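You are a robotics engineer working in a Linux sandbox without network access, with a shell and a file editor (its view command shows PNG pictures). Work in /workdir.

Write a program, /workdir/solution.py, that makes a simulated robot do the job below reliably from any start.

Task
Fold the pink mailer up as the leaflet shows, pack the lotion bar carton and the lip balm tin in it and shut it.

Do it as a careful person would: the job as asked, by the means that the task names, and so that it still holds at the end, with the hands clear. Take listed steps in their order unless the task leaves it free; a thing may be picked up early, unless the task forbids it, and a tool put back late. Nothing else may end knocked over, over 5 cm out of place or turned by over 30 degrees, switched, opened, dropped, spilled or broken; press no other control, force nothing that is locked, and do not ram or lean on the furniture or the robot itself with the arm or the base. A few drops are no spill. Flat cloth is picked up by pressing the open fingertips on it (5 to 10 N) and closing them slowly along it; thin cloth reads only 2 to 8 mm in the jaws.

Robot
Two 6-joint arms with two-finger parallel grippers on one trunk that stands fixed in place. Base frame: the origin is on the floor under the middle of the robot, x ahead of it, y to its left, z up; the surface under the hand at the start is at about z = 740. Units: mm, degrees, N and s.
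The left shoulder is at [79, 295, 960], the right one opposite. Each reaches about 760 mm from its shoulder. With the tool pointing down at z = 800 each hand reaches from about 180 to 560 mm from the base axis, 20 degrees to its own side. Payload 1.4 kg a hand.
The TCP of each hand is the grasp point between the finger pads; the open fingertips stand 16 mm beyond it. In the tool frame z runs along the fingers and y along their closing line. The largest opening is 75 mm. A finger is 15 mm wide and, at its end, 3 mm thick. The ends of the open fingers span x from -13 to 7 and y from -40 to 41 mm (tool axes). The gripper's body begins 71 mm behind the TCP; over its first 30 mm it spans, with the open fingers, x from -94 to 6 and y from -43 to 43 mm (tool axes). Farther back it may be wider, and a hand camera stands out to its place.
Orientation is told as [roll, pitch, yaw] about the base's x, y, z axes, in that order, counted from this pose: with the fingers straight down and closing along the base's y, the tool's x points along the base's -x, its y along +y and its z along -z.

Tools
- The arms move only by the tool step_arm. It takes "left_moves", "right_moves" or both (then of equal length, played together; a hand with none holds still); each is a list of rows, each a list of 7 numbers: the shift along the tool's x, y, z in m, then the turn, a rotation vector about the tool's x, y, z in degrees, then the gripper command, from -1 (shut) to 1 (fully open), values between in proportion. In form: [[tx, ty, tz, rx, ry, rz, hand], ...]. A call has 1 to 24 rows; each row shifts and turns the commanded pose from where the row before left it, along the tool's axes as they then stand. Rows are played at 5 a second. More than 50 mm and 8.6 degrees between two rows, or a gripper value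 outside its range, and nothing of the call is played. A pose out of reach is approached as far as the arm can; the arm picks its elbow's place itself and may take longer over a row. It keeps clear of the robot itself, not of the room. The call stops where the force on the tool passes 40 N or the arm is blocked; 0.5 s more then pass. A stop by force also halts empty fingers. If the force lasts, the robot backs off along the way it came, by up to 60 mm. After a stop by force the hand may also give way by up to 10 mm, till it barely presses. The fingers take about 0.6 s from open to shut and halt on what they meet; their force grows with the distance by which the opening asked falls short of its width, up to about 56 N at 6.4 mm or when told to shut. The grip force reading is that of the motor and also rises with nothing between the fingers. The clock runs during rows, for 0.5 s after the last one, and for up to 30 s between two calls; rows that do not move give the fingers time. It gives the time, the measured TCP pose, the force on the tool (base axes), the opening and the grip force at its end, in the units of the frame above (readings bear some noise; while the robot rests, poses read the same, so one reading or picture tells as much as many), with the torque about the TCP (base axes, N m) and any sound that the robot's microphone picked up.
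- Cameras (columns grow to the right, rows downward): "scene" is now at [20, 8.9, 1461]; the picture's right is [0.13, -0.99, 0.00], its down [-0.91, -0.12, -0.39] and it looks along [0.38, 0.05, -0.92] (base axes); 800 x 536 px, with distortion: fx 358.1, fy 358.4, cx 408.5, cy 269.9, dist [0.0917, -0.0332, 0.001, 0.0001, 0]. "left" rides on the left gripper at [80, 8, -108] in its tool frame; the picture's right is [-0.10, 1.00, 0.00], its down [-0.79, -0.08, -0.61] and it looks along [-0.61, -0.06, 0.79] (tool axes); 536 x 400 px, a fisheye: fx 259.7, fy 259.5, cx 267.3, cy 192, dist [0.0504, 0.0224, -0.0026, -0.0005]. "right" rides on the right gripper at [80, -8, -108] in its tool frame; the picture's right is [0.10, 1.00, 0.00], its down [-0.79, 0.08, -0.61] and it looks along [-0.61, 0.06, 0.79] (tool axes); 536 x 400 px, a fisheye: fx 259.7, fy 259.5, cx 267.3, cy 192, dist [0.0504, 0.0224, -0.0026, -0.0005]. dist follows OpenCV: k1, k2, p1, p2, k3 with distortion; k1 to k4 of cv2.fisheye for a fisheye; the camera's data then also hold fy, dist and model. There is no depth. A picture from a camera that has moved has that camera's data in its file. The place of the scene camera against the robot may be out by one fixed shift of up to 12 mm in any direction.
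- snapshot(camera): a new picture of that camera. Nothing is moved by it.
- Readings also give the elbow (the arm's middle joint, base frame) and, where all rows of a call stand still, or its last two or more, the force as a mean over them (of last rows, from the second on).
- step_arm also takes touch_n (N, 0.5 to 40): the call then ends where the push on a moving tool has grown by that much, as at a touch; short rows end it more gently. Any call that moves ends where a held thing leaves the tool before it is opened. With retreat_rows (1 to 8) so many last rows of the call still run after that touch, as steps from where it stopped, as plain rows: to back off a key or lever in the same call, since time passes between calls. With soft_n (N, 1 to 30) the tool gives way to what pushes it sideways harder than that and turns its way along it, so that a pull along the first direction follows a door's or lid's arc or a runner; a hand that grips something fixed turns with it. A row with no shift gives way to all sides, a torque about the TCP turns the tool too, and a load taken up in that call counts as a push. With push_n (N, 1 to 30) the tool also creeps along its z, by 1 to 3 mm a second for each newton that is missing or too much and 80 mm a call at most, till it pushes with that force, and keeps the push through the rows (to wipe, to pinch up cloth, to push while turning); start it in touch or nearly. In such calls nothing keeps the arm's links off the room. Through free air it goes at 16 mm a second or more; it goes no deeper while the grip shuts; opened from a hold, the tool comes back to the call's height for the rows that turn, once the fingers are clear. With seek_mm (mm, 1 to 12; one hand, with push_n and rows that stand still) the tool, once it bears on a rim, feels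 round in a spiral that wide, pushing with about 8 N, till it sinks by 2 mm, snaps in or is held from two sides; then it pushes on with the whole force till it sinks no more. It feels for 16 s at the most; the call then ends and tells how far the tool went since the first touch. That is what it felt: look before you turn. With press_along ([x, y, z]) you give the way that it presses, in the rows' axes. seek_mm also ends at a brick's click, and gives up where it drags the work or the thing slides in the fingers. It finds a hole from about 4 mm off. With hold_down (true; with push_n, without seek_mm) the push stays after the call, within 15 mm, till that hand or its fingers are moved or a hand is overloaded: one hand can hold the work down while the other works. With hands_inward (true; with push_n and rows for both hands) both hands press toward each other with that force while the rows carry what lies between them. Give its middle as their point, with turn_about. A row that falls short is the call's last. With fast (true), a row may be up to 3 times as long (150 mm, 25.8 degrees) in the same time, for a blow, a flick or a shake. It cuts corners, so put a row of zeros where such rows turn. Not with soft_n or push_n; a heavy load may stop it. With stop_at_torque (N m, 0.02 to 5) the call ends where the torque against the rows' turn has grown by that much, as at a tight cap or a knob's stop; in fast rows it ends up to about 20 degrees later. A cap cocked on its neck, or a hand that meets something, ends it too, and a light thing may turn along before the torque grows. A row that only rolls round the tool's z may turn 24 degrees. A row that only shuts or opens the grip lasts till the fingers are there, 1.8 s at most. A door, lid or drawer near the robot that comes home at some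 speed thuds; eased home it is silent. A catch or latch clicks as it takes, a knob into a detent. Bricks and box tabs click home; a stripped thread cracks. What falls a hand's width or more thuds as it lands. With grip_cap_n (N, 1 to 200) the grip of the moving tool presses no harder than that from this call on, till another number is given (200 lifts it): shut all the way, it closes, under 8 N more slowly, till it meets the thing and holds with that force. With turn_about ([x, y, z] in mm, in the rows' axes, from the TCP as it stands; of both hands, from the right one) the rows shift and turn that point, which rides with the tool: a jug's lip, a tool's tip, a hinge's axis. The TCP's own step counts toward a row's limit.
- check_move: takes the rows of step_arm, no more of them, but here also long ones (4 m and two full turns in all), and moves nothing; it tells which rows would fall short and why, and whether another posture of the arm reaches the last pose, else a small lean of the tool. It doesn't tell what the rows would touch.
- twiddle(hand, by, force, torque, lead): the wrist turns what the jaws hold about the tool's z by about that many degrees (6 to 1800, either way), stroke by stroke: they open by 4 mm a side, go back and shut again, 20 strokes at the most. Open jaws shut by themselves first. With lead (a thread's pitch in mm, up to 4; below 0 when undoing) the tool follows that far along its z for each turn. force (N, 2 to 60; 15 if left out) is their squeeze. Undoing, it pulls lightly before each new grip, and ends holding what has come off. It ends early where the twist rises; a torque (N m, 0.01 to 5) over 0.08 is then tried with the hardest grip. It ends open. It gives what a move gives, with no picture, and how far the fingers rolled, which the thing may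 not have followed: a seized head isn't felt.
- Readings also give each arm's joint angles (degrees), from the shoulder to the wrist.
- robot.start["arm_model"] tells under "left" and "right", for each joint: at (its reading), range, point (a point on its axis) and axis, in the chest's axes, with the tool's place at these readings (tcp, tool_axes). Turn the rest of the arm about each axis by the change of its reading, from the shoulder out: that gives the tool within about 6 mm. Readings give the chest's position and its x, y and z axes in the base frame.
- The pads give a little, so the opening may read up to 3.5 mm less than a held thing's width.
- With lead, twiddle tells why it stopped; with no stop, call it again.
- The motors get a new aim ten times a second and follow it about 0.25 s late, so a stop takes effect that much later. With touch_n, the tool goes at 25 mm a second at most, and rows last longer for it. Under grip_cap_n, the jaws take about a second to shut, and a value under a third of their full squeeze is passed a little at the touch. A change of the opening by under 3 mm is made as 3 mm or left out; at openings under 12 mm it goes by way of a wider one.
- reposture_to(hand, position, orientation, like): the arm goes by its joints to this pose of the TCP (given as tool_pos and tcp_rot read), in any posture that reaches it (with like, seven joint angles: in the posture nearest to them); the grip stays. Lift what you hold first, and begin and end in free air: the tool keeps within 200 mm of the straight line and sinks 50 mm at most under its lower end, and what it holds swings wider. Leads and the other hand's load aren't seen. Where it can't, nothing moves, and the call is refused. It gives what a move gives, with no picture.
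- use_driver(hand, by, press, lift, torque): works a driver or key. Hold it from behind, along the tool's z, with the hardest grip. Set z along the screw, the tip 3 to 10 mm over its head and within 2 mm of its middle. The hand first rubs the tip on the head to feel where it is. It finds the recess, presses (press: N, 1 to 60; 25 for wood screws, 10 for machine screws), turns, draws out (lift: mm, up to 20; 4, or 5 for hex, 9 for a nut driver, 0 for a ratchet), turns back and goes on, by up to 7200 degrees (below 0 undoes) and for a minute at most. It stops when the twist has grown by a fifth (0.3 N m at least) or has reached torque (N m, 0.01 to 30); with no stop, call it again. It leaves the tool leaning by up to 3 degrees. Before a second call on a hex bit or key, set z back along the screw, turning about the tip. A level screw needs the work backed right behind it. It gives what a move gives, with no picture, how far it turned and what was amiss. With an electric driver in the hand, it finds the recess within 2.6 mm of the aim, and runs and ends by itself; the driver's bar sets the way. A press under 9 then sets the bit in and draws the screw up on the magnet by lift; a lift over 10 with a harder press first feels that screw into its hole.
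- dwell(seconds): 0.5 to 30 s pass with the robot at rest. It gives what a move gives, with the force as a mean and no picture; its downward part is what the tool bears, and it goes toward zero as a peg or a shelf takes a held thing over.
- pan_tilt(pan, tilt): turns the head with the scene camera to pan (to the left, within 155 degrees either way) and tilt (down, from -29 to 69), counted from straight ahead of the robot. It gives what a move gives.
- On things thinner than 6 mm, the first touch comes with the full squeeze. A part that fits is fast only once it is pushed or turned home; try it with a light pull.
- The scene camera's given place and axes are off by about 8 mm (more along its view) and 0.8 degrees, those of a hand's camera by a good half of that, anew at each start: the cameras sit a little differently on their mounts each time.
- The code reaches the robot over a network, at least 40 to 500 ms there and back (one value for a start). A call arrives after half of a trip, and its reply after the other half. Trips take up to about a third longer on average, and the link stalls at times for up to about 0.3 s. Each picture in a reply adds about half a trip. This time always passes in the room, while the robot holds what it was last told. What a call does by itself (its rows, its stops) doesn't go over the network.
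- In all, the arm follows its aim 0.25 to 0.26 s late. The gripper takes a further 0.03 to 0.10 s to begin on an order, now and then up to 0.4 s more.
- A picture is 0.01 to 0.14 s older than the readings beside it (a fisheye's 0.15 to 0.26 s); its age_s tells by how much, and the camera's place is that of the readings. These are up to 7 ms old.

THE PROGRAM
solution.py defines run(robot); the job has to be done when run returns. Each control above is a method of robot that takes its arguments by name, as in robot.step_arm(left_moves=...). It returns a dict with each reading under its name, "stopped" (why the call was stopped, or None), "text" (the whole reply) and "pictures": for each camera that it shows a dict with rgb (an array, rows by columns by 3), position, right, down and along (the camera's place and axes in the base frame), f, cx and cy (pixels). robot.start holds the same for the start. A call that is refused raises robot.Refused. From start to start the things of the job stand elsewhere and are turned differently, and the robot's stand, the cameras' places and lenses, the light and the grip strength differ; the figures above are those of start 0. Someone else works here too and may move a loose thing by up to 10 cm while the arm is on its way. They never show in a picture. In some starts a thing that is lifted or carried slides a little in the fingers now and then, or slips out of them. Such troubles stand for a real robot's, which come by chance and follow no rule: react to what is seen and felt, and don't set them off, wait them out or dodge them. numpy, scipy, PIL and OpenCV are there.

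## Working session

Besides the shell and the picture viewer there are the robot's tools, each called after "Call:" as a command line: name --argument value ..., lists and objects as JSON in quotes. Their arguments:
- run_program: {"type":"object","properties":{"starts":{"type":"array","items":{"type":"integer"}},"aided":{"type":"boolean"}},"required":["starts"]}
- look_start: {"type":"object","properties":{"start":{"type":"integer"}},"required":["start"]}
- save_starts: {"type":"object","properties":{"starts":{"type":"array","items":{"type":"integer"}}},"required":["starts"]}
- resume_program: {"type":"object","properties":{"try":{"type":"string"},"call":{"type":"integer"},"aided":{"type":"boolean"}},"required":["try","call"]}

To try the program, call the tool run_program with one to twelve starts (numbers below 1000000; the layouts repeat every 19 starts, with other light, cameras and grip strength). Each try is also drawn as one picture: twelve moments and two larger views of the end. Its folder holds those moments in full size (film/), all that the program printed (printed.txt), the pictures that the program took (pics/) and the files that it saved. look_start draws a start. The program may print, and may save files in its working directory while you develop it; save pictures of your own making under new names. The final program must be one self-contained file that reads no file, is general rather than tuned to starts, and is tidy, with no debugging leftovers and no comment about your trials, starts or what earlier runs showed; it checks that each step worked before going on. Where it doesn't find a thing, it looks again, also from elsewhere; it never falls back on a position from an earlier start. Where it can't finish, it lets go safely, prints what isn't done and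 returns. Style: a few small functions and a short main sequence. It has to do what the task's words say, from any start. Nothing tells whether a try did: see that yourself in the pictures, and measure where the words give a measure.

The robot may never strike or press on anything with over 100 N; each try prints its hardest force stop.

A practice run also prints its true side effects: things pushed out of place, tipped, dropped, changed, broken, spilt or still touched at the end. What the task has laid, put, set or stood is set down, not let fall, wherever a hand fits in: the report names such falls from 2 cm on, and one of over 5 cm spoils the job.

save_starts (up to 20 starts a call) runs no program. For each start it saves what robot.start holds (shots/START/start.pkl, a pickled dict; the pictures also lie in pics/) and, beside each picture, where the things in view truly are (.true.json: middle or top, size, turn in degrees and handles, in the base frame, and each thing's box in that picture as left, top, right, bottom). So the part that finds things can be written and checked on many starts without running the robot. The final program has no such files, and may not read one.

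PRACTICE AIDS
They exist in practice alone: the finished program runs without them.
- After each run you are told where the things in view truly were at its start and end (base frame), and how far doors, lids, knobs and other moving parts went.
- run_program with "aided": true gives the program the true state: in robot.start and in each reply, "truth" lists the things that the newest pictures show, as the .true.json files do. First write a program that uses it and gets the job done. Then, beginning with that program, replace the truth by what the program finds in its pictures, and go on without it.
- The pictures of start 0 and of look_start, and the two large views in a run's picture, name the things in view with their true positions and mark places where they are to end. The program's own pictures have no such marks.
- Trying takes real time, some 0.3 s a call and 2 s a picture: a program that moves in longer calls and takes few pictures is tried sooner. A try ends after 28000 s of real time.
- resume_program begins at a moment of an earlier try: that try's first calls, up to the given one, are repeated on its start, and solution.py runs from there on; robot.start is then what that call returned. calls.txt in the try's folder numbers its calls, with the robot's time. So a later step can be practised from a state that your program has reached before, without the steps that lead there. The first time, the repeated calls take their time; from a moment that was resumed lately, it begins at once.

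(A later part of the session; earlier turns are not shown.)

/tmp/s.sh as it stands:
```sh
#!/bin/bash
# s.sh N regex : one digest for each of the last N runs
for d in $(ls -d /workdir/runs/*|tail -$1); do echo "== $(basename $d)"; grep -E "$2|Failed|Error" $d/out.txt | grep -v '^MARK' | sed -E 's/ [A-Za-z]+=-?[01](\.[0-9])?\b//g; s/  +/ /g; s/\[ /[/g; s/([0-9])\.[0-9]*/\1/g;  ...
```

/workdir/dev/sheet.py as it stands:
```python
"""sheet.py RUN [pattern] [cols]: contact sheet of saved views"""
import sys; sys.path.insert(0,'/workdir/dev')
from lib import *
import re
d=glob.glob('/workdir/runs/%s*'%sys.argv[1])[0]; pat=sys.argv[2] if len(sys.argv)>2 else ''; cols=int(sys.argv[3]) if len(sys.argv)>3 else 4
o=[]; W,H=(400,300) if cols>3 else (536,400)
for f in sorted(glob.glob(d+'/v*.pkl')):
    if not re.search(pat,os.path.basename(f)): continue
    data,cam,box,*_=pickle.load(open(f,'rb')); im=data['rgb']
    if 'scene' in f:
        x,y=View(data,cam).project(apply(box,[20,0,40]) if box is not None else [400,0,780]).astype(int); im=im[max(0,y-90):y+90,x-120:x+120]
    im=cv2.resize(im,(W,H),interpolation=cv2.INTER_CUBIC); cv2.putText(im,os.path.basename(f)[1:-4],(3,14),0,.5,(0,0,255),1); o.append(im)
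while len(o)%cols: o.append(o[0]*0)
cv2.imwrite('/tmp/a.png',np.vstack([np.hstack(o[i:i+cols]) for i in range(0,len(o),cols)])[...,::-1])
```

Call:
run_program --starts '[19,20,24,27,29,31,34,22]' --aided true

```text
start 19: the program ran to its end; ended at 238 s after 147 calls; force stops 0; side effects: mailer front is still touched; mailer left inner is still touched; picture: runs/075_start19/film.png
truly, at the start (base frame, mm): pink mailer middle [286.0, 73.0, 741.0], turned -77.0 degrees; lotion bar carton middle [354.0, 320.0, 749.0], turned -67.0 degrees; pink mailer inside top [290.0, 74.0, 743.0], turned -77.0 degrees; lip balm tin middle [362.0, -288.0, 748.0], turned -95.0 degrees; pink mailer right wall top middle [321.0, -76.0, 741.0], turned to -0.0 degrees (shut 90.0, open 0.0); pink mailer right outer wall middle [313.0, -43.0, 741.0], turned to -0.0 degrees (shut 90.0, open 0.0); pink mailer right inner wall middle [328.0, -108.0, 741.0], turned to -0.0 degrees (shut 90.0, open 0.0); pink mailer left back ear middle [340.0, 196.0, 741.0], turned to 0.0 degrees (shut 90.0, open 0.0); pink mailer left lid wing middle [422.0, 206.0, 741.0], turned to 0.0 degrees (shut 90.0, open 0.0); pink mailer right back ear middle [389.0, -14.0, 741.0], turned to 0.0 degrees (shut 90.0, open 0.0); pink mailer right front ear middle [232.0, -50.0, 741.0], turned to -0.0 degrees (shut 90.0, open 0.0); pink mailer left wall top middle [251.0, 222.0, 741.0], turned to -0.0 degrees (shut 90.0, open 0.0); pink mailer left outer wall middle [259.0, 189.0, 741.0], turned to -0.0 degrees (shut 90.0, open 0.0); pink mailer left inner wall middle [244.0, 254.0, 741.0], turned to -0.0 degrees (shut 90.0, open 0.0); pink mailer lid middle [444.0, 110.0, 741.0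], turned to -0.0 degrees (shut 90.0, open 0.0); pink mailer back wall middle [366.0, 91.0, 741.0], turned to -0.0 degrees (shut 90.0, open 0.0)
truly, at the end (base frame, mm): pink mailer middle [420.0, 8.0, 741.0], turned -89.0 degrees; lotion bar carton middle [382.0, 379.0, 749.0], turned 1.0 degrees; pink mailer inside top [424.0, 8.0, 743.0], turned -89.0 degrees; lip balm tin middle [362.0, -288.0, 748.0], turned -95.0 degrees; pink mailer left wall top middle [417.0, 161.0, 741.0], turned to -0.4 degrees (shut 90.0, open 0.0); pink mailer left inner wall middle [417.0, 194.0, 741.0], turned to 0.4 degrees (shut 90.0, open 0.0); pink mailer left outer wall middle [418.0, 127.0, 742.0], turned to 0.0 degrees (shut 90.0, open 0.0); pink mailer front wall middle [393.0, 8.0, 758.0], turned to 146.6 degrees (shut 90.0, open 0.0); pink mailer left front ear middle [386.0, 114.0, 765.0], turned to -22.5 degrees (shut 90.0, open 0.0); pink mailer left back ear middle [480.0, 114.0, 770.0], turned to -26.1 degrees (shut 90.0, open 0.0); pink mailer back wall middle [472.0, 9.0, 772.0], turned to 89.1 degrees (shut 90.0, open 0.0); pink mailer lid middle [484.0, 9.0, 851.0], turned to -12.4 degrees (shut 90.0, open 0.0); pink mailer left lid wing middle [482.0, 109.0, 851.0], turned to 0.9 degrees (shut 90.0, open 0.0); pink mailer right front ear middle [389.0, -98.0, 765.0], turned to -22.5 degrees (shut 90.0, open 0.0); pink mailer right outer wall middle [422.0, -111.0, 741.0], turned to -0.0 degrees (shut 90.0, open 0.0); pink mailer right back ear middle [483.0, -96.0, 770.0], turned to -26.1 degrees (shut 90.0, open 0.0)
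truly, parts that move: pink mailer right wall top turns from 90 (shut) to 0 (open) degrees: -0 at the start, -0 to -0 on the way, 0 at the end; pink mailer right outer wall turns from 90 (shut) to 0 (open) degrees: -0 at the start, -0 to 4.4 on the way, -0 at the end; pink mailer right inner wall turns from 90 (shut) to 0 (open) degrees: -0 at the start, -0 to -0 on the way, -0 at the end; pink mailer left back ear turns from 90 (shut) to 0 (open) degrees: 0 at the start, -50.8 to 0 on the way, -26.1 at the end; pink mailer left lid wing turns from 90 (shut) to 0 (open) degrees: 0 at the start, 0 to 10 on the way, 0.9 at the end; pink mailer right back ear turns from 90 (shut) to 0 (open) degrees: 0 at the start, -50.8 to 0 on the way, -26.1 at the end; pink mailer right front ear turns from 90 (shut) to 0 (open) degrees: -0 at the start, -22.5 to 0.5 on the way, -22.5 at the end; pink mailer left wall top turns from 90 (shut) to 0 (open) degrees: -0 at the start, -0.4 to -0 on the way, -0.4 at the end

start 20: the program ran to its end; ended at 271 s after 152 calls; force stops 0; side effects: mailer front is still touched; mailer left inner is still touched; picture: runs/075_start20/film.png
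truly, at the start (base frame, mm): pink mailer middle [363.0, -16.0, 741.0], turned -82.0 degrees; lotion bar carton middle [462.0, 233.0, 749.0], turned -62.0 degrees; pink mailer inside top [367.0, -15.0, 743.0], turned -82.0 degrees; lip balm tin middle [494.0, -371.0, 748.0], turned -109.0 degrees; pink mailer right wall top middle [386.0, -167.0, 741.0], turned to -0.0 degrees (shut 90.0, open 0.0); pink mailer right outer wall middle [381.0, -133.0, 741.0], turned to -0.0 degrees (shut 90.0, open 0.0); pink mailer right inner wall middle [391.0, -199.0, 741.0], turned to -0.0 degrees (shut 90.0, open 0.0); pink mailer right front ear middle [299.0, -134.0, 741.0], turned to -0.0 degrees (shut 90.0, open 0.0); pink mailer right back ear middle [459.0, -110.0, 741.0], turned to 0.0 degrees (shut 90.0, open 0.0); pink mailer front wall middle [282.0, -28.0, 741.0], turned to 0.0 degrees (shut 90.0, open 0.0); pink mailer back wall middle [444.0, -3.0, 741.0], turned to -0.0 degrees (shut 90.0, open 0.0); pink mailer right lid wing middle [538.0, -90.0, 741.0], turned to 0.0 degrees (shut 90.0, open 0.0); pink mailer lid middle [524.0, 8.0, 741.0], turned to -0.0 degrees (shut 90.0, open 0.0); pink mailer left front ear middle [268.0, 79.0, 741.0], turned to -0.0 degrees (shut 90.0, open 0.0); pink mailer left outer wall middle [346.0, 102.0, 741.0], turned to -0.0 degrees (shut 90.0, open 0.0); pink mailer left back ear middle [427.0, 103.0, 741.0], turned to 0.0 degrees (shut 90.0, open 0.0)
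truly, at the end (base frame, mm): pink mailer middle [409.0, -7.0, 741.0], turned -90.0 degrees; lotion bar carton middle [433.0, 321.0, 749.0], turned 0.0 degrees; pink mailer inside top [413.0, -7.0, 743.0], turned -90.0 degrees; lip balm tin middle [494.0, -371.0, 748.0], turned -109.0 degrees; pink mailer left wall top middle [409.0, 146.0, 741.0], turned to -0.4 degrees (shut 90.0, open 0.0); pink mailer left inner wall middle [410.0, 179.0, 741.0], turned to 0.4 degrees (shut 90.0, open 0.0); pink mailer left outer wall middle [409.0, 112.0, 741.0], turned to 0.0 degrees (shut 90.0, open 0.0); pink mailer front wall middle [383.0, -7.0, 758.0], turned to 146.0 degrees (shut 90.0, open 0.0); pink mailer left front ear middle [378.0, 99.0, 764.0], turned to -20.9 degrees (shut 90.0, open 0.0); pink mailer left back ear middle [470.0, 99.0, 770.0], turned to -21.4 degrees (shut 90.0, open 0.0); pink mailer back wall middle [462.0, -7.0, 772.0], turned to 87.7 degrees (shut 90.0, open 0.0); pink mailer left lid wing middle [476.0, 93.0, 851.0], turned to 1.1 degrees (shut 90.0, open 0.0); pink mailer lid middle [476.0, -7.0, 851.0], turned to -12.7 degrees (shut 90.0, open 0.0); pink mailer right front ear middle [377.0, -113.0, 764.0], turned to -20.9 degrees (shut 90.0, open 0.0); pink mailer right outer wall middle [409.0, -126.0, 742.0], turned to -0.0 degrees (shut 90.0, open 0.0); pink mailer right back ear middle [470.0, -113.0, 770.0], turned to -21.4 degrees (shut 90.0, open 0.0)
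truly, parts that move: pink mailer right wall top turns from 90 (shut) to 0 (open) degrees: -0 at the start, -0 to -0 on the way, 0 at the end; pink mailer right outer wall turns from 90 (shut) to 0 (open) degrees: -0 at the start, -0 to 4.6 on the way, -0 at the end; pink mailer right inner wall turns from 90 (shut) to 0 (open) degrees: -0 at the start, -0 to -0 on the way, -0 at the end; pink mailer right front ear turns from 90 (shut) to 0 (open) degrees: -0 at the start, -20.9 to 0.6 on the way, -20.9 at the end; pink mailer right back ear turns from 90 (shut) to 0 (open) degrees: 0 at the start, -44.1 to 0 on the way, -21.4 at the end; pink mailer front wall turns from 90 (shut) to 0 (open) degrees: 0 at the start, 0 to 146 on the way, 146 at the end; pink mailer back wall turns from 90 (shut) to 0 (open) degrees: -0 at the start, -0 to 152.7 on the way, 87.7 at the end; pink mailer right lid wing turns from 90 (shut) to 0 (open) degrees: 0 at the start, 0 to 0 on the way, 0 at the end

start 24: the program ran to its end; ended at 249 s after 152 calls; force stops 0; side effects: mailer front is still touched; mailer left inner is still touched; picture: runs/075_start24/film.png
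truly, at the start (base frame, mm): pink mailer middle [448.0, -75.0, 741.0], turned -62.0 degrees; lotion bar carton middle [542.0, 263.0, 749.0], turned -123.0 degrees; pink mailer inside top [452.0, -73.0, 743.0], turned -62.0 degrees; lip balm tin middle [557.0, -346.0, 748.0], turned -69.0 degrees; pink mailer left inner wall middle [362.0, 90.0, 741.0], turned to -0.0 degrees (shut 90.0, open 0.0); pink mailer left wall top middle [377.0, 60.0, 741.0], turned to -0.0 degrees (shut 90.0, open 0.0); pink mailer left outer wall middle [393.0, 30.0, 741.0], turned to -0.0 degrees (shut 90.0, open 0.0); pink mailer left front ear middle [327.0, -17.0, 741.0], turned to -0.0 degrees (shut 90.0, open 0.0); pink mailer left back ear middle [470.0, 57.0, 741.0], turned to 0.0 degrees (shut 90.0, open 0.0); pink mailer front wall middle [376.0, -113.0, 741.0], turned to 0.0 degrees (shut 90.0, open 0.0); pink mailer left lid wing middle [546.0, 88.0, 741.0], turned to 0.0 degrees (shut 90.0, open 0.0); pink mailer back wall middle [521.0, -37.0, 741.0], turned to -0.0 degrees (shut 90.0, open 0.0); pink mailer lid middle [592.0, 0.0, 741.0], turned to -0.0 degrees (shut 90.0, open 0.0); pink mailer right front ear middle [426.0, -208.0, 741.0], turned to -0.0 degrees (shut 90.0, open 0.0); pink mailer right outer wall middle [503.0, -181.0, 741.0], turned to -0.0 degrees (shut 90.0, open 0.0); pink mailer right back ear middle [569.0, -133.0, 741.0], turned to 0.0 degrees (shut 90.0, open 0.0)
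truly, at the end (base frame, mm): pink mailer middle [430.0, -4.0, 742.0], turned -89.0 degrees; lotion bar carton middle [512.0, 318.0, 749.0], turned -180.0 degrees; pink mailer inside top [434.0, -4.0, 743.0], turned -89.0 degrees; pink mailer left wall top middle [428.0, 149.0, 741.0], turned to -0.6 degrees (shut 90.0, open 0.0); pink mailer left inner wall middle [428.0, 182.0, 741.0], turned to 0.6 degrees (shut 90.0, open 0.0); pink mailer left outer wall middle [429.0, 115.0, 742.0], turned to 0.0 degrees (shut 90.0, open 0.0); pink mailer front wall middle [403.0, -4.0, 758.0], turned to 146.0 degrees (shut 90.0, open 0.0); pink mailer left front ear middle [397.0, 102.0, 764.0], turned to -20.7 degrees (shut 90.0, open 0.0); pink mailer left back ear middle [490.0, 103.0, 770.0], turned to -22.6 degrees (shut 90.0, open 0.0); pink mailer back wall middle [482.0, -3.0, 772.0], turned to 88.1 degrees (shut 90.0, open 0.0); pink mailer left lid wing middle [496.0, 96.0, 851.0], turned to 0.8 degrees (shut 90.0, open 0.0); pink mailer lid middle [497.0, -3.0, 851.0], turned to -14.0 degrees (shut 90.0, open 0.0); pink mailer right front ear middle [399.0, -110.0, 764.0], turned to -20.7 degrees (shut 90.0, open 0.0); pink mailer right outer wall middle [431.0, -123.0, 742.0], turned to 0.0 degrees (shut 90.0, open 0.0); pink mailer right back ear middle [492.0, -109.0, 770.0], turned to -22.6 degrees (shut 90.0, open 0.0); pink mailer tuck flap middle [518.0, -3.0, 924.0], turned to -0.1 degrees (shut 90.0, open 0.0)
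truly, parts that move: pink mailer left inner wall turns from 90 (shut) to 0 (open) degrees: -0 at the start, -0 to 0.6 on the way, 0.6 at the end; pink mailer left wall top turns from 90 (shut) to 0 (open) degrees: -0 at the start, -0.6 to -0 on the way, -0.6 at the end; pink mailer left outer wall turns from 90 (shut) to 0 (open) degrees: -0 at the start, -0 to 2.4 on the way, 0 at the end; pink mailer left front ear turns from 90 (shut) to 0 (open) degrees: -0 at the start, -20.7 to 0.1 on the way, -20.7 at the end; pink mailer left back ear turns from 90 (shut) to 0 (open) degrees: 0 at the start, -45.1 to 0 on the way, -22.6 at the end; pink mailer front wall turns from 90 (shut) to 0 (open) degrees: 0 at the start, 0 to 146 on the way, 146 at the end; pink mailer left lid wing turns from 90 (shut) to 0 (open) degrees: 0 at the start, 0 to 10.6 on the way, 0.8 at the end; pink mailer back wall turns from 90 (shut) to 0 (open) degrees: -0 at the start, -0 to 153.5 on the way, 88.1 at the end

start 27: the program ran to its end; ended at 213 s after 135 calls; force stops 0; side effects: mailer left inner is still touched; mailer front is still touched; picture: runs/075_start27/film.png
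truly, at the start (base frame, mm): pink mailer middle [464.0, -68.0, 741.0], turned -63.0 degrees; lotion bar carton middle [591.0, 256.0, 749.0], turned -73.0 degrees; pink mailer inside top [467.0, -66.0, 743.0], turned -63.0 degrees; lip balm tin middle [595.0, -347.0, 748.0], turned -105.0 degrees; pink mailer right front ear middle [440.0, -200.0, 741.0], turned to -0.0 degrees (shut 90.0, open 0.0); pink mailer left inner wall middle [381.0, 98.0, 741.0], turned to -0.0 degrees (shut 90.0, open 0.0)
truly, at the end (base frame, mm): pink mailer middle [419.0, 11.0, 742.0], turned -89.0 degrees; lotion bar carton middle [591.0, 256.0, 749.0], turned -73.0 degrees; pink mailer inside top [423.0, 11.0, 744.0], turned -89.0 degrees; lip balm tin middle [595.0, -347.0, 748.0], turned -105.0 degrees; pink mailer left wall top middle [417.0, 163.0, 741.0], turned to -0.4 degrees (shut 90.0, open 0.0); pink mailer left inner wall middle [417.0, 196.0, 741.0], turned to 0.4 degrees (shut 90.0, open 0.0); pink mailer left outer wall middle [417.0, 130.0, 741.0], turned to 0.4 degrees (shut 90.0, open 0.0); pink mailer front wall middle [339.0, 10.0, 753.0], turned to 21.7 degrees (shut 90.0, open 0.0); pink mailer left front ear middle [339.0, 117.0, 752.0], turned to 0.1 degrees (shut 90.0, open 0.0); pink mailer left back ear middle [479.0, 117.0, 770.0], turned to -23.0 degrees (shut 90.0, open 0.0); pink mailer left lid wing middle [486.0, 112.0, 850.0], turned to 1.1 degrees (shut 90.0, open 0.0); pink mailer right front ear middle [342.0, -98.0, 754.0], turned to 1.4 degrees (shut 90.0, open 0.0); pink mailer back wall middle [472.0, 11.0, 773.0], turned to 87.8 degrees (shut 90.0, open 0.0); pink mailer lid middle [488.0, 12.0, 851.0], turned to -15.5 degrees (shut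 90.0, open 0.0); pink mailer right outer wall middle [420.0, -108.0, 743.0], turned to 0.7 degrees (shut 90.0, open 0.0); pink mailer right wall top middle [421.0, -142.0, 744.0], turned to 0.0 degrees (shut 90.0, open 0.0)
truly, parts that move: pink mailer right front ear turns from 90 (shut) to 0 (open) degrees: -0 at the start, -0 to 1.5 on the way, 1.4 at the end; pink mailer left inner wall turns from 90 (shut) to 0 (open) degrees: -0 at the start, -0 to 0.4 on the way, 0.4 at the end; pink mailer left wall top turns from 90 (shut) to 0 (open) degrees: -0 at the start, -0.4 to -0 on the way, -0.4 at the end; pink mailer left outer wall turns from 90 (shut) to 0 (open) degrees: -0 at the start, -0 to 0.4 on the way, 0.4 at the end; pink mailer left back ear turns from 90 (shut) to 0 (open) degrees: 0 at the start, -47.6 to 0 on the way, -23 at the end; pink mailer right inner wall turns from 90 (shut) to 0 (open) degrees: -0 at the start, -0 to -0 on the way, -0 at the end; pink mailer right wall top turns from 90 (shut) to 0 (open) degrees: -0 at the start, -0 to -0 on the way, 0 at the end; pink mailer front wall turns from 90 (shut) to 0 (open) degrees: 0 at the start, -0.1 to 32.3 on the way, 21.7 at the end

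start 29: the program ran to its end; ended at 241 s after 145 calls; force stops 0; side effects: mailer front is still touched; mailer left inner is still touched; picture: runs/075_start29/film.png
truly, at the start (base frame, mm): pink mailer middle [324.0, -11.0, 741.0], turned -89.0 degrees; lotion bar carton middle [431.0, 224.0, 749.0], turned -102.0 degrees; pink mailer inside top [328.0, -11.0, 743.0], turned -89.0 degrees; lip balm tin middle [450.0, -359.0, 748.0], turned -93.0 degrees; pink mailer left outer wall middle [322.0, 108.0, 741.0], turned to -0.0 degrees (shut 90.0, open 0.0); pink mailer left wall top middle [321.0, 141.0, 741.0], turned to -0.0 degrees (shut 90.0, open 0.0); pink mailer left front ear middle [242.0, 94.0, 741.0], turned to -0.0 degrees (shut 90.0, open 0.0); pink mailer left inner wall middle [320.0, 174.0, 741.0], turned to -0.0 degrees (shut 90.0, open 0.0); pink mailer left back ear middle [403.0, 98.0, 741.0], turned to 0.0 degrees (shut 90.0, open 0.0); pink mailer front wall middle [243.0, -13.0, 741.0], turned to 0.0 degrees (shut 90.0, open 0.0); pink mailer back wall middle [407.0, -10.0, 741.0], turned to -0.0 degrees (shut 90.0, open 0.0); pink mailer left lid wing middle [485.0, 91.0, 741.0], turned to 0.0 degrees (shut 90.0, open 0.0); pink mailer lid middle [487.0, -8.0, 741.0], turned to -0.0 degrees (shut 90.0, open 0.0); pink mailer right outer wall middle [327.0, -130.0, 741.0], turned to -0.0 degrees (shut 90.0, open 0.0); pink mailer right front ear middle [246.0, -121.0, 741.0], turned to -0.0 degrees (shut 90.0, open 0.0); pink mailer right back ear middle [407.0, -117.0, 741.0], turned to 0.0 degrees (shut 90.0, open 0.0)
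truly, at the end (base frame, mm): pink mailer middle [417.0, 12.0, 741.0], turned -89.0 degrees; lotion bar carton middle [435.0, 341.0, 749.0], turned 1.0 degrees; pink mailer inside top [421.0, 12.0, 743.0], turned -89.0 degrees; lip balm tin middle [450.0, -359.0, 748.0], turned -93.0 degrees; pink mailer left wall top middle [414.0, 165.0, 741.0], turned to -0.6 degrees (shut 90.0, open 0.0); pink mailer left inner wall middle [414.0, 198.0, 741.0], turned to 0.6 degrees (shut 90.0, open 0.0); pink mailer left outer wall middle [415.0, 131.0, 742.0], turned to 0.0 degrees (shut 90.0, open 0.0); pink mailer front wall middle [390.0, 12.0, 759.0], turned to 145.6 degrees (shut 90.0, open 0.0); pink mailer left front ear middle [383.0, 118.0, 764.0], turned to -19.8 degrees (shut 90.0, open 0.0); pink mailer left back ear middle [476.0, 119.0, 770.0], turned to -23.6 degrees (shut 90.0, open 0.0); pink mailer back wall middle [469.0, 13.0, 772.0], turned to 88.4 degrees (shut 90.0, open 0.0); pink mailer lid middle [482.0, 13.0, 851.0], turned to -12.0 degrees (shut 90.0, open 0.0); pink mailer left lid wing middle [480.0, 112.0, 851.0], turned to 1.0 degrees (shut 90.0, open 0.0); pink mailer right front ear middle [387.0, -95.0, 764.0], turned to -19.8 degrees (shut 90.0, open 0.0); pink mailer right outer wall middle [419.0, -107.0, 742.0], turned to -0.0 degrees (shut 90.0, open 0.0); pink mailer right back ear middle [480.0, -92.0, 770.0], turned to -23.6 degrees (shut 90.0, open 0.0)
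truly, parts that move: pink mailer left outer wall turns from 90 (shut) to 0 (open) degrees: -0 at the start, -0 to 2 on the way, 0 at the end; pink mailer left wall top turns from 90 (shut) to 0 (open) degrees: -0 at the start, -0.6 to -0 on the way, -0.6 at the end; pink mailer left front ear turns from 90 (shut) to 0 (open) degrees: -0 at the start, -19.8 to 0.2 on the way, -19.8 at the end; pink mailer left inner wall turns from 90 (shut) to 0 (open) degrees: -0 at the start, -0 to 0.6 on the way, 0.6 at the end; pink mailer left back ear turns from 90 (shut) to 0 (open) degrees: 0 at the start, -46.3 to 0 on the way, -23.6 at the end; pink mailer front wall turns from 90 (shut) to 0 (open) degrees: 0 at the start, 0 to 145.6 on the way, 145.6 at the end; pink mailer back wall turns from 90 (shut) to 0 (open) degrees: -0 at the start, -0 to 154 on the way, 88.4 at the end; pink mailer left lid wing turns from 90 (shut) to 0 (open) degrees: 0 at the start, 0 to 9.2 on the way, 1 at the end

start 31: the program ran to its end; ended at 325 s after 163 calls; force stops 0; side effects: mailer front is still touched; mailer left inner is still touched; picture: runs/075_start31/film.png
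truly, at the start (base frame, mm): pink mailer middle [332.0, -109.0, 741.0], turned -82.0 degrees; lotion bar carton middle [442.0, 267.0, 749.0], turned -100.0 degrees; pink mailer inside top [336.0, -108.0, 743.0], turned -82.0 degrees; lip balm tin middle [446.0, -362.0, 748.0], turned -123.0 degrees; pink mailer right outer wall middle [348.0, -227.0, 741.0], turned to -0.0 degrees (shut 90.0, open 0.0); pink mailer right wall top middle [353.0, -260.0, 741.0], turned to -0.0 degrees (shut 90.0, open 0.0); pink mailer right front ear middle [267.0, -227.0, 741.0], turned to -0.0 degrees (shut 90.0, open 0.0); pink mailer right back ear middle [427.0, -204.0, 741.0], turned to 0.0 degrees (shut 90.0, open 0.0); pink mailer right inner wall middle [358.0, -293.0, 741.0], turned to -0.0 degrees (shut 90.0, open 0.0); pink mailer front wall middle [251.0, -120.0, 741.0], turned to 0.0 degrees (shut 90.0, open 0.0); pink mailer back wall middle [413.0, -97.0, 741.0], turned to -0.0 degrees (shut 90.0, open 0.0); pink mailer right lid wing middle [507.0, -184.0, 741.0], turned to 0.0 degrees (shut 90.0, open 0.0); pink mailer lid middle [492.0, -86.0, 741.0], turned to -0.0 degrees (shut 90.0, open 0.0); pink mailer left front ear middle [237.0, -14.0, 741.0], turned to -0.0 degrees (shut 90.0, open 0.0); pink mailer left outer wall middle [315.0, 9.0, 741.0], turned to -0.0 degrees (shut 90.0, open 0.0); pink mailer left back ear middle [396.0, 9.0, 741.0], turned to 0.0 degrees (shut 90.0, open 0.0)
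truly, at the end (base frame, mm): pink mailer middle [436.0, -12.0, 741.0], turned -89.0 degrees; lotion bar carton middle [459.0, 314.0, 749.0], turned -180.0 degrees; pink mailer inside top [440.0, -11.0, 743.0], turned -89.0 degrees; lip balm tin middle [460.0, -389.0, 748.0], turned -123.0 degrees; pink mailer left wall top middle [433.0, 141.0, 741.0], turned to -0.5 degrees (shut 90.0, open 0.0); pink mailer left inner wall middle [433.0, 174.0, 741.0], turned to 0.5 degrees (shut 90.0, open 0.0); pink mailer left outer wall middle [434.0, 107.0, 742.0], turned to 0.0 degrees (shut 90.0, open 0.0); pink mailer front wall middle [410.0, -12.0, 759.0], turned to 145.5 degrees (shut 90.0, open 0.0); pink mailer left front ear middle [402.0, 94.0, 764.0], turned to -19.7 degrees (shut 90.0, open 0.0); pink mailer left back ear middle [496.0, 95.0, 770.0], turned to -25.0 degrees (shut 90.0, open 0.0); pink mailer back wall middle [488.0, -11.0, 772.0], turned to 89.0 degrees (shut 90.0, open 0.0); pink mailer left lid wing middle [498.0, 89.0, 851.0], turned to 1.0 degrees (shut 90.0, open 0.0); pink mailer lid middle [501.0, -10.0, 851.0], turned to -12.8 degrees (shut 90.0, open 0.0); pink mailer right front ear middle [406.0, -118.0, 764.0], turned to -19.7 degrees (shut 90.0, open 0.0); pink mailer right outer wall middle [438.0, -131.0, 742.0], turned to 0.0 degrees (shut 90.0, open 0.0); pink mailer right back ear middle [500.0, -116.0, 770.0], turned to -25.0 degrees (shut 90.0, open 0.0)
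truly, parts that move: pink mailer right outer wall turns from 90 (shut) to 0 (open) degrees: -0 at the start, -0 to 4.5 on the way, 0 at the end; pink mailer right wall top turns from 90 (shut) to 0 (open) degrees: -0 at the start, -0 to -0 on the way, -0 at the end; pink mailer right front ear turns from 90 (shut) to 0 (open) degrees: -0 at the start, -19.7 to 0.7 on the way, -19.7 at the end; pink mailer right back ear turns from 90 (shut) to 0 (open) degrees: 0 at the start, -49.9 to 0 on the way, -25 at the end; pink mailer right inner wall turns from 90 (shut) to 0 (open) degrees: -0 at the start, -0 to -0 on the way, -0 at the end; pink mailer front wall turns from 90 (shut) to 0 (open) degrees: 0 at the start, 0 to 145.5 on the way, 145.5 at the end; pink mailer back wall turns from 90 (shut) to 0 (open) degrees: -0 at the start, -0 to 154.2 on the way, 89 at the end; pink mailer right lid wing turns from 90 (shut) to 0 (open) degrees: 0 at the start, 0 to 0 on the way, 0 at the end

start 34: the program ran to its end; ended at 210 s after 126 calls; force stops 0; side effects: mailer lid is still touched; mailer flap is still touched; picture: runs/075_start34/film.png
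truly, at the start (base frame, mm): pink mailer middle [343.0, 109.0, 741.0], turned -117.0 degrees; lotion bar carton middle [438.0, 383.0, 749.0], turned -123.0 degrees; pink mailer inside top [346.0, 107.0, 743.0], turned -117.0 degrees; lip balm tin middle [441.0, -247.0, 748.0], turned -92.0 degrees; pink mailer left front ear middle [319.0, 241.0, 741.0], turned to -0.0 degrees (shut 90.0, open 0.0); pink mailer left inner wall middle [426.0, 275.0, 741.0], turned to -0.0 degrees (shut 90.0, open 0.0); pink mailer right inner wall middle [259.0, -57.0, 741.0], turned to -0.0 degrees (shut 90.0, open 0.0); pink mailer left wall top middle [412.0, 245.0, 741.0], turned to -0.0 degrees (shut 90.0, open 0.0); pink mailer left outer wall middle [396.0, 215.0, 741.0], turned to -0.0 degrees (shut 90.0, open 0.0); pink mailer right wall top middle [274.0, -28.0, 741.0], turned to -0.0 degrees (shut 90.0, open 0.0); pink mailer right lid wing middle [443.0, -53.0, 741.0], turned to 0.0 degrees (shut 90.0, open 0.0)
truly, at the end (base frame, mm): pink mailer middle [436.0, -14.0, 741.0], turned -92.0 degrees; lotion bar carton middle [453.0, 418.0, 749.0], turned 179.0 degrees; pink mailer inside top [440.0, -14.0, 743.0], turned -92.0 degrees; lip balm tin middle [442.0, -324.0, 748.0], turned -91.0 degrees; pink mailer right lid wing middle [403.0, -112.0, 814.0], turned to 0.9 degrees (shut 90.0, open 0.0); pink mailer lid middle [407.0, -13.0, 814.0], turned to -24.3 degrees (shut 90.0, open 0.0); pink mailer tuck flap middle [363.0, -11.0, 877.0], turned to -0.1 degrees (shut 90.0, open 0.0); pink mailer right front ear middle [352.0, -119.0, 742.0], turned to 0.0 degrees (shut 90.0, open 0.0); pink mailer right back ear middle [466.0, -118.0, 768.0], turned to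 -36.1 degrees (shut 90.0, open 0.0); pink mailer front wall middle [354.0, -11.0, 742.0], turned to 0.1 degrees (shut 90.0, open 0.0); pink mailer right outer wall middle [432.0, -133.0, 742.0], turned to 0.0 degrees (shut 90.0, open 0.0); pink mailer back wall middle [461.0, -14.0, 757.0], turned to 149.1 degrees (shut 90.0, open 0.0); pink mailer left inner wall middle [442.0, 172.0, 742.0], turned to 0.0 degrees (shut 90.0, open 0.0); pink mailer left lid wing middle [410.0, 87.0, 814.0], turned to 0.0 degrees (shut 90.0, open 0.0); pink mailer right wall top middle [431.0, -166.0, 742.0], turned to 0.0 degrees (shut 90.0, open 0.0); pink mailer left wall top middle [441.0, 139.0, 742.0], turned to 0.0 degrees (shut 90.0, open 0.0)
truly, parts that move: pink mailer left front ear turns from 90 (shut) to 0 (open) degrees: -0 at the start, -0 to 0.7 on the way, 0.7 at the end; pink mailer left inner wall turns from 90 (shut) to 0 (open) degrees: -0 at the start, -0 to -0 on the way, 0 at the end; pink mailer right inner wall turns from 90 (shut) to 0 (open) degrees: -0 at the start, -0 to -0 on the way, -0 at the end; pink mailer left wall top turns from 90 (shut) to 0 (open) degrees: -0 at the start, -0 to -0 on the way, 0 at the end; pink mailer left outer wall turns from 90 (shut) to 0 (open) degrees: -0 at the start, -0 to 1.1 on the way, 0 at the end; pink mailer right wall top turns from 90 (shut) to 0 (open) degrees: -0 at the start, -0 to -0 on the way, 0 at the end; pink mailer right lid wing turns from 90 (shut) to 0 (open) degrees: 0 at the start, 0 to 9.8 on the way, 0.9 at the end; pink mailer front wall turns from 90 (shut) to 0 (open) degrees: 0 at the start, 0 to 4.5 on the way, 0.1 at the end

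start 22: the program ran to its end; ended at 782 s after 382 calls; force stops 0; side effects: none; picture: runs/075_start22/film.png
truly, at the start (base frame, mm): pink mailer middle [383.0, 40.0, 741.0], turned -87.0 degrees; lotion bar carton middle [511.0, 355.0, 749.0], turned -98.0 degrees; pink mailer inside top [387.0, 40.0, 743.0], turned -87.0 degrees; lip balm tin middle [510.0, -287.0, 748.0], turned -111.0 degrees; pink mailer right front ear middle [308.0, -72.0, 741.0], turned to -0.0 degrees (shut 90.0, open 0.0); pink mailer right wall top middle [390.0, -113.0, 741.0], turned to -0.0 degrees (shut 90.0, open 0.0); pink mailer right inner wall middle [392.0, -146.0, 741.0], turned to -0.0 degrees (shut 90.0, open 0.0); pink mailer right outer wall middle [389.0, -79.0, 741.0], turned to -0.0 degrees (shut 90.0, open 0.0); pink mailer left front ear middle [298.0, 143.0, 741.0], turned to -0.0 degrees (shut 90.0, open 0.0); pink mailer left outer wall middle [378.0, 159.0, 741.0], turned to -0.0 degrees (shut 90.0, open 0.0); pink mailer left wall top middle [376.0, 192.0, 741.0], turned to -0.0 degrees (shut 90.0, open 0.0); pink mailer front wall middle [302.0, 36.0, 741.0], turned to -0.0 degrees (shut 90.0, open 0.0); pink mailer left inner wall middle [375.0, 225.0, 741.0], turned to -0.0 degrees (shut 90.0, open 0.0); pink mailer right back ear middle [469.0, -64.0, 741.0], turned to 0.0 degrees (shut 90.0, open 0.0); pink mailer left back ear middle [459.0, 151.0, 741.0], turned to 0.0 degrees (shut 90.0, open 0.0); pink mailer back wall middle [465.0, 43.0, 741.0], turned to -0.0 degrees (shut 90.0, open 0.0)
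truly, at the end (base frame, mm): pink mailer right wall top middle [411.0, -78.0, 803.0], turned to 88.5 degrees (shut 90.0, open 0.0); pink mailer left wall top middle [412.0, 93.0, 803.0], turned to 81.8 degrees (shut 90.0, open 0.0); pink mailer left outer wall middle [412.0, 96.0, 772.0], turned to 89.6 degrees (shut 90.0, open 0.0); pink mailer right outer wall middle [411.0, -81.0, 772.0], turned to 89.5 degrees (shut 90.0, open 0.0); pink mailer left inner wall middle [412.0, 89.0, 774.0], turned to 97.5 degrees (shut 90.0, open 0.0); pink mailer right inner wall middle [411.0, -74.0, 773.0], turned to 90.8 degrees (shut 90.0, open 0.0); pink mailer lid middle [412.0, 8.0, 800.0], turned to 91.4 degrees (shut 90.0, open 0.0); pink mailer front wall middle [359.0, 8.0, 772.0], turned to 89.2 degrees (shut 90.0, open 0.0); pink mailer tuck flap middle [362.0, 8.0, 771.0], turned to 88.2 degrees (shut 90.0, open 0.0); pink mailer back wall middle [462.0, 7.0, 772.0], turned to 91.2 degrees (shut 90.0, open 0.0); mailer leaflet middle [798.0, 39.0, 873.0], turned -84.0 degrees
truly, parts that move: pink mailer right front ear turns from 90 (shut) to 0 (open) degrees: -0 at the start, -24.5 to 160.1 on the way, 89.4 at the end; pink mailer right wall top turns from 90 (shut) to 0 (open) degrees: -0 at the start, -0 to 97.7 on the way, 88.5 at the end; pink mailer right inner wall turns from 90 (shut) to 0 (open) degrees: -0 at the start, -0 to 110.4 on the way, 90.8 at the end; pink mailer right outer wall turns from 90 (shut) to 0 (open) degrees: -0 at the start, -0 to 90.3 on the way, 89.5 at the end; pink mailer left front ear turns from 90 (shut) to 0 (open) degrees: -0 at the start, -24.5 to 171.5 on the way, 89.5 at the end; pink mailer left outer wall turns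 from 90 (shut) to 0 (open) degrees: -0 at the start, -0 to 90.4 on the way, 89.6 at the end; pink mailer left wall top turns from 90 (shut) to 0 (open) degrees: -0 at the start, -0.5 to 98.2 on the way, 81.8 at the end; pink mailer front wall turns from 90 (shut) to 0 (open) degrees: -0 at the start, -0 to 147.4 on the way, 89.2 at the end
```

```bash
/tmp/s.sh 8 '^(lifted [A-Z]|carried [A-Z]|back [A-Z]|broken|front [A-Z]|rightears|lidup|leftwall|rightwall|wings|creased [A-Za-z]+=|shut)'
```

```text
== 075_start19
lifted B=10 [286, 73] -77 0
carried B=69 lid=11 [425, 4, 743] -89 2
back B=88 lid=-16 Lbe=-26 Rbe=-26 [424, 6] -89 0
broken lid=-12 Lbe=-26 [419, 8] -89 0
File "f_walls.py", line 157, in stand_front | sweep(body, side, box, "front", FRONT_SWEEP) | File "e_fold.py", line 45, in sweep | raise Failed("the %s did not fold" % pa
lib.Failed: the front did not fold
== 075_start20
lifted B=11 [363, -15] -81 0
carried B=72 lid=10 [414, -9, 743] -90 1
back B=89 lid=-16 Lbe=-21 Rbe=-21 [413, -8] -90 0
broken lid=-12 Lbe=-21 Rbe=-21 [409, -7] -90 0
File "f_walls.py", line 157, in stand_front | sweep(body, side, box, "front", FRONT_SWEEP) | File "e_fold.py", line 45, in sweep | raise Failed("the %s did not fold" % pa
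lib.Failed: the front did not fold
== 075_start22
lifted B=10 [379, 37] -86 0
carried B=72 lid=9 [411, 10] -89 0
back B=88 lid=-17 Lbe=-24 Rbe=-24 [411, 10] -89 0
broken lid=-12 Lbe=-24 [405, 9] -89 0
front Lfe=-9 Lbe=-24 Rfe=-9 Rbe=-24 [406, 9] -89 0
rightears Lfe=90 Lbe=92 Rfe=85 Rbe=92 [408, 8] -90 0
lidup F=87 B=89 lid=-10 Lfe=90 Rfe=85 Rbe=92 [410, 6] -91 0
leftwall Lfe=89 Lbe=89 Lo=89 Lt=81 Li=97 Rfe=85 Rbe=92 lid=-11 [410, 2] -91 0
rightwall F=89 lid=-12 Lo=89 Lt=81 Li=97 Rfe=89 Rbe=89 Ro=89 Rt=88 Ri=90 Lfe=89 [409, 9] -91 0
wings lid=-13 tuck=72 Lfe=89 Lo=89 Lt=81 Li=97 Lw=99 Rfe=89 Ro=89 Rt=88 Ri=90 Rw=103 [411, 8] -91 0
creased F=89 B=90 lid=39 tuck=72 Lfe=90 Lo=90 Lt=81 Li=97 Lw=99 Rfe=89 Ro=89 Rt=88 Rw=103 [411, 8] -91 0
shut F=89 lid=91 tuck=88 Lfe=89 Lo=89 Lt=81 Li=97 Lw=99 Rfe=89 Ro=89 Rt=88 Ri=90 Rw=103 B=91 [411, 8] -90 0
== 075_start24
lifted B=9 [448, -75] -62 0
carried B=74 lid=8 [430, -6, 743] -89 2
back B=89 lid=-16 Lbe=-22 Rbe=-22 [431, -5] -89 1
broken lid=-14 Lbe=-22 [430, -4] -89 0
File "f_walls.py", line 157, in stand_front | sweep(body, side, box, "front", FRONT_SWEEP) | File "e_fold.py", line 45, in sweep | raise Failed("the %s did not fold" % pa
lib.Failed: the front did not fold
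== 075_start27
lifted B=10 [464, -68] -63 0
carried B=74 lid=8 [418, 8, 743] -90 2
back B=89 lid=-16 Lbe=-23 Rbe=-23 [417, 8] -90 0
broken lid=-15 Lbe=-23 Rbe=-23 [416, 10] -90 0
File "f_walls.py", line 157, in stand_front | sweep(body, side, box, "front", FRONT_SWEEP) | File "e_fold.py", line 45, in sweep | raise Failed("the %s did not fold" % pa
lib.Failed: the front did not fold
== 075_start29
lifted B=10 [324, -11] -89 0
carried B=72 lid=9 [418, 13, 743] -89 1
back B=90 lid=-17 Lbe=-23 Rbe=-23 [421, 13] -89 0
broken lid=-12 Lbe=-23 [416, 12] -89 0
File "f_walls.py", line 157, in stand_front | sweep(body, side, box, "front", FRONT_SWEEP) | File "e_fold.py", line 45, in sweep | raise Failed("the %s did not fold" % pa
lib.Failed: the front did not fold
== 075_start31
lifted B=10 [331, -109] -82 0
carried B=70 lid=10 [434, -13, 743] -89 2
back B=90 lid=-17 Lbe=-25 Rbe=-25 [437, -12] -89 0
broken lid=-12 Lbe=-25 [435, -12] -89 0
File "f_walls.py", line 157, in stand_front | sweep(body, side, box, "front", FRONT_SWEEP) | File "e_fold.py", line 45, in sweep | raise Failed("the %s did not fold" % pa
lib.Failed: the front did not fold
== 075_start34
lifted B=9 [343, 108] -117 0
carried F=2 B=73 lid=9 [437, -15, 746] -91 3
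File "b_arm.py", line 165, in move | aims.append({side: (self[side].row(p.tip, p.force, p.opening), p.opening) for side, p in points.items()}) | File "b_arm.py", line 92,
lib.Failed: a pose is out of the right arm's reach
```

```bash
cd /workdir; f(){ sed -E 's/ [A-Za-z]+=-?[01](\.[0-9])?\b//g; s/  +/ /g; s/\[ /[/g; s/([0-9])\.[0-9]*/\1/g; s/ (Lbe|Rbe|lid|Lfe|Rfe)=-?[0-9]+//g' | cut -c1-150; }
echo 27; grep -E '^(F65|down|before F|  sweep)' runs/075_start27/out.txt | f | head -8; echo 29;  grep -E '^(F65|before F|  sweep)' runs/075_start29/out.txt | f; echo 34; tail -9 runs/075_start34/out.txt | f; grep -hE '^(F65|before F)' runs/075*/out.txt | f; python3 dev/sheet.py 075_start27 'stuck' 3
```

```text
27
F65 l [-72 55 206] err [16 4 7] w 2 F=32 B=73 388 15 791 -85 52
down l [63 50 137] err [2 0 2 ] w 2 B=93 417 10 742 -90 0
before F r [-124 47 7] err [-6 -7 -5] w 0 F=14 B=87 416 10 742 -90 0
 sweep 33 18 f 0 r [-111 54 -22] err [-8 -0 -19] w 0 F=14 B=87 416 10 742 -90 0
 sweep 33 18 f 3 r [-112 53 -18] err [-8 -1 -15] w 0 F=18 B=87 417 10 742 -90 0
 sweep 33 18 f 6 r [-112 52 -17] err [-8 -2 -14] w 0 F=20 B=87 418 10 742 -90 0
 sweep 33 18 f 6 r [-112 52 -16] err [-8 -2 -13] w 0 F=20 B=87 418 10 742 -90 0
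 sweep 33 18 f 6 r [-111 52 -16] err [-8 -2 -13] w 0 F=20 B=87 418 10 742 -90 0
29
F65 l [-67 55 200] err [20 5 5] w 2 F=53 B=65 Ro=4 391 20 784 -85 54
before F r [-123 47 4] err [-5 -7 -9] w 0 F=23 B=88 416 12 742 -89 0
 sweep 33 18 f 0 r [-109 54 -16] err [-6 -0 -13] w 0 F=25 B=88 416 12 742 -89 0
 sweep 33 18 f 2 r [-109 54 -14] err [-6 -0 -11] w 0 F=28 B=88 416 12 742 -89 0
 sweep 33 28 f 5 r [-109 54 -7] err [-6 -0 -4] w 0 F=36 B=88 416 12 742 -89 0
 sweep 43 56 f 5 r [-104 60 8 ] err [-4 5 11 ] w 0 F=59 B=88 Lo=2 416 12 745 -89 2
 sweep 71 76 f 3 r [-101 61 0] err [-3 6 3] w 0 F=77 B=88 416 12 742 -89 0
 sweep 91 89 f 2 r [-100 61 -4] err [-3 6 -1] w 0 F=92 B=88 416 12 742 -89 0
 sweep 104 102 f 3 r [-99 61 -4] err [-3 6 -1] w 0 F=105 B=88 416 12 742 -89 0
 sweep 117 114 f 3 r [-98 61 -5] err [-2 6 -2] w 0 F=117 B=88 416 12 742 -89 0
 sweep 129 128 f 4 r [-95 58 -3] err [0 3 -0] w 0 F=131 B=88 417 12 742 -89 0
 sweep 143 136 f 4 r [-95 58 -8] err [1 3 -5] w 0 F=138 B=88 417 12 742 -89 0
 sweep 147 138 f 5 r [-94 58 -9] err [1 3 -6] w 0 F=140 B=88 417 12 742 -89 0
 sweep 147 139 f 6 r [-94 58 -8] err [1 3 -5] w 0 F=142 B=88 417 12 741 -89 0
 sweep 147 141 f 7 r [-94 58 -7] err [1 3 -4] w 0 F=143 B=88 417 12 741 -89 0
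 sweep 147 142 f 8 r [-95 58 -6] err [1 3 -3] w 0 F=144 B=88 417 12 741 -89 0
 sweep 147 142 f 9 r [-95 58 -6] err [1 3 -3] w 0 F=144 B=88 417 12 741 -89 0
 sweep 147 143 f 9 r [-95 59 -6 ] err [0 4 -3 ] w 0 F=145 B=88 417 12 741 -89 0
34
MARK carried call 113 t 180
B132 r [8 -50 122] err [-1 -3 -1] w 2 B=135 436 -15 742 -91 0
alone r [-10 -48 120] err [-1 -1 0] w 2 B=134 437 -14 741 -91 0
B145 r [-45 -48 98] err [2 -1 3] w 2 B=142 437 -14 741 -91 0
back 151 f 8 r [-49 -45 92] err [-0 0 1] w 2 l [4 64 35] err [-1 2 4] w 0 B=150 437 -14 741 -91 0
back 153 f 11 r [-49 -46 90] err [-0 -0 1] w 2 l [3 65 33] err [-2 3 4] w 0 B=152 437 -14 741 -91 0
B146 r [-46 -45 96] err [-2 0 -0] w 2 B=149 436 -14 741 -92 0
File "b_arm.py", line 165, in move | aims.append({side: (self[side].row(p.tip, p.force, p.opening), p.opening) for side, p in points.items()}) | File 
lib.Failed: a pose is out of the right arm's reach
F65 l [-65 55 201] err [23 5 4] w 2 F=53 B=65 Ro=3 399 16 784 -84 54
before F r [-122 52 9] err [-4 -2 -3] w 0 F=24 B=89 419 8 742 -89 0
F65 l [-65 56 200] err [23 5 4] w 2 F=51 B=68 Ro=4 385 2 782 -85 52
before F r [-119 48 10] err [-1 -6 -3] w 0 F=23 B=87 409 -7 742 -90 0
F65 l [-64 54 201] err [24 5 4] w 2 F=53 B=66 Ro=4 384 18 783 -85 53
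before F r [-125 45 4] err [-7 -9 -8] w 0 F=22 B=88 405 9 742 -89 0
F65 l [-67 55 203] err [21 5 5] w 2 F=52 B=67 Ro=3 402 4 783 -85 53
before F r [-122 49 8] err [-4 -5 -5] w 0 F=23 B=88 430 -4 742 -89 0
F65 l [-72 55 206] err [16 4 7] w 2 F=32 B=73 388 15 791 -85 52
before F r [-124 47 7] err [-6 -7 -5] w 0 F=14 B=87 416 10 742 -90 0
F65 l [-67 55 200] err [20 5 5] w 2 F=53 B=65 Ro=4 391 20 784 -85 54
before F r [-123 47 4] err [-5 -7 -9] w 0 F=23 B=88 416 12 742 -89 0
F65 l [-66 58 200] err [22 7 3] w 2 F=51 B=68 Ro=4 409 -2 782 -84 52
before F r [-124 49 8] err [-6 -5 -5] w 0 F=22 B=89 435 -12 742 -89 0
```

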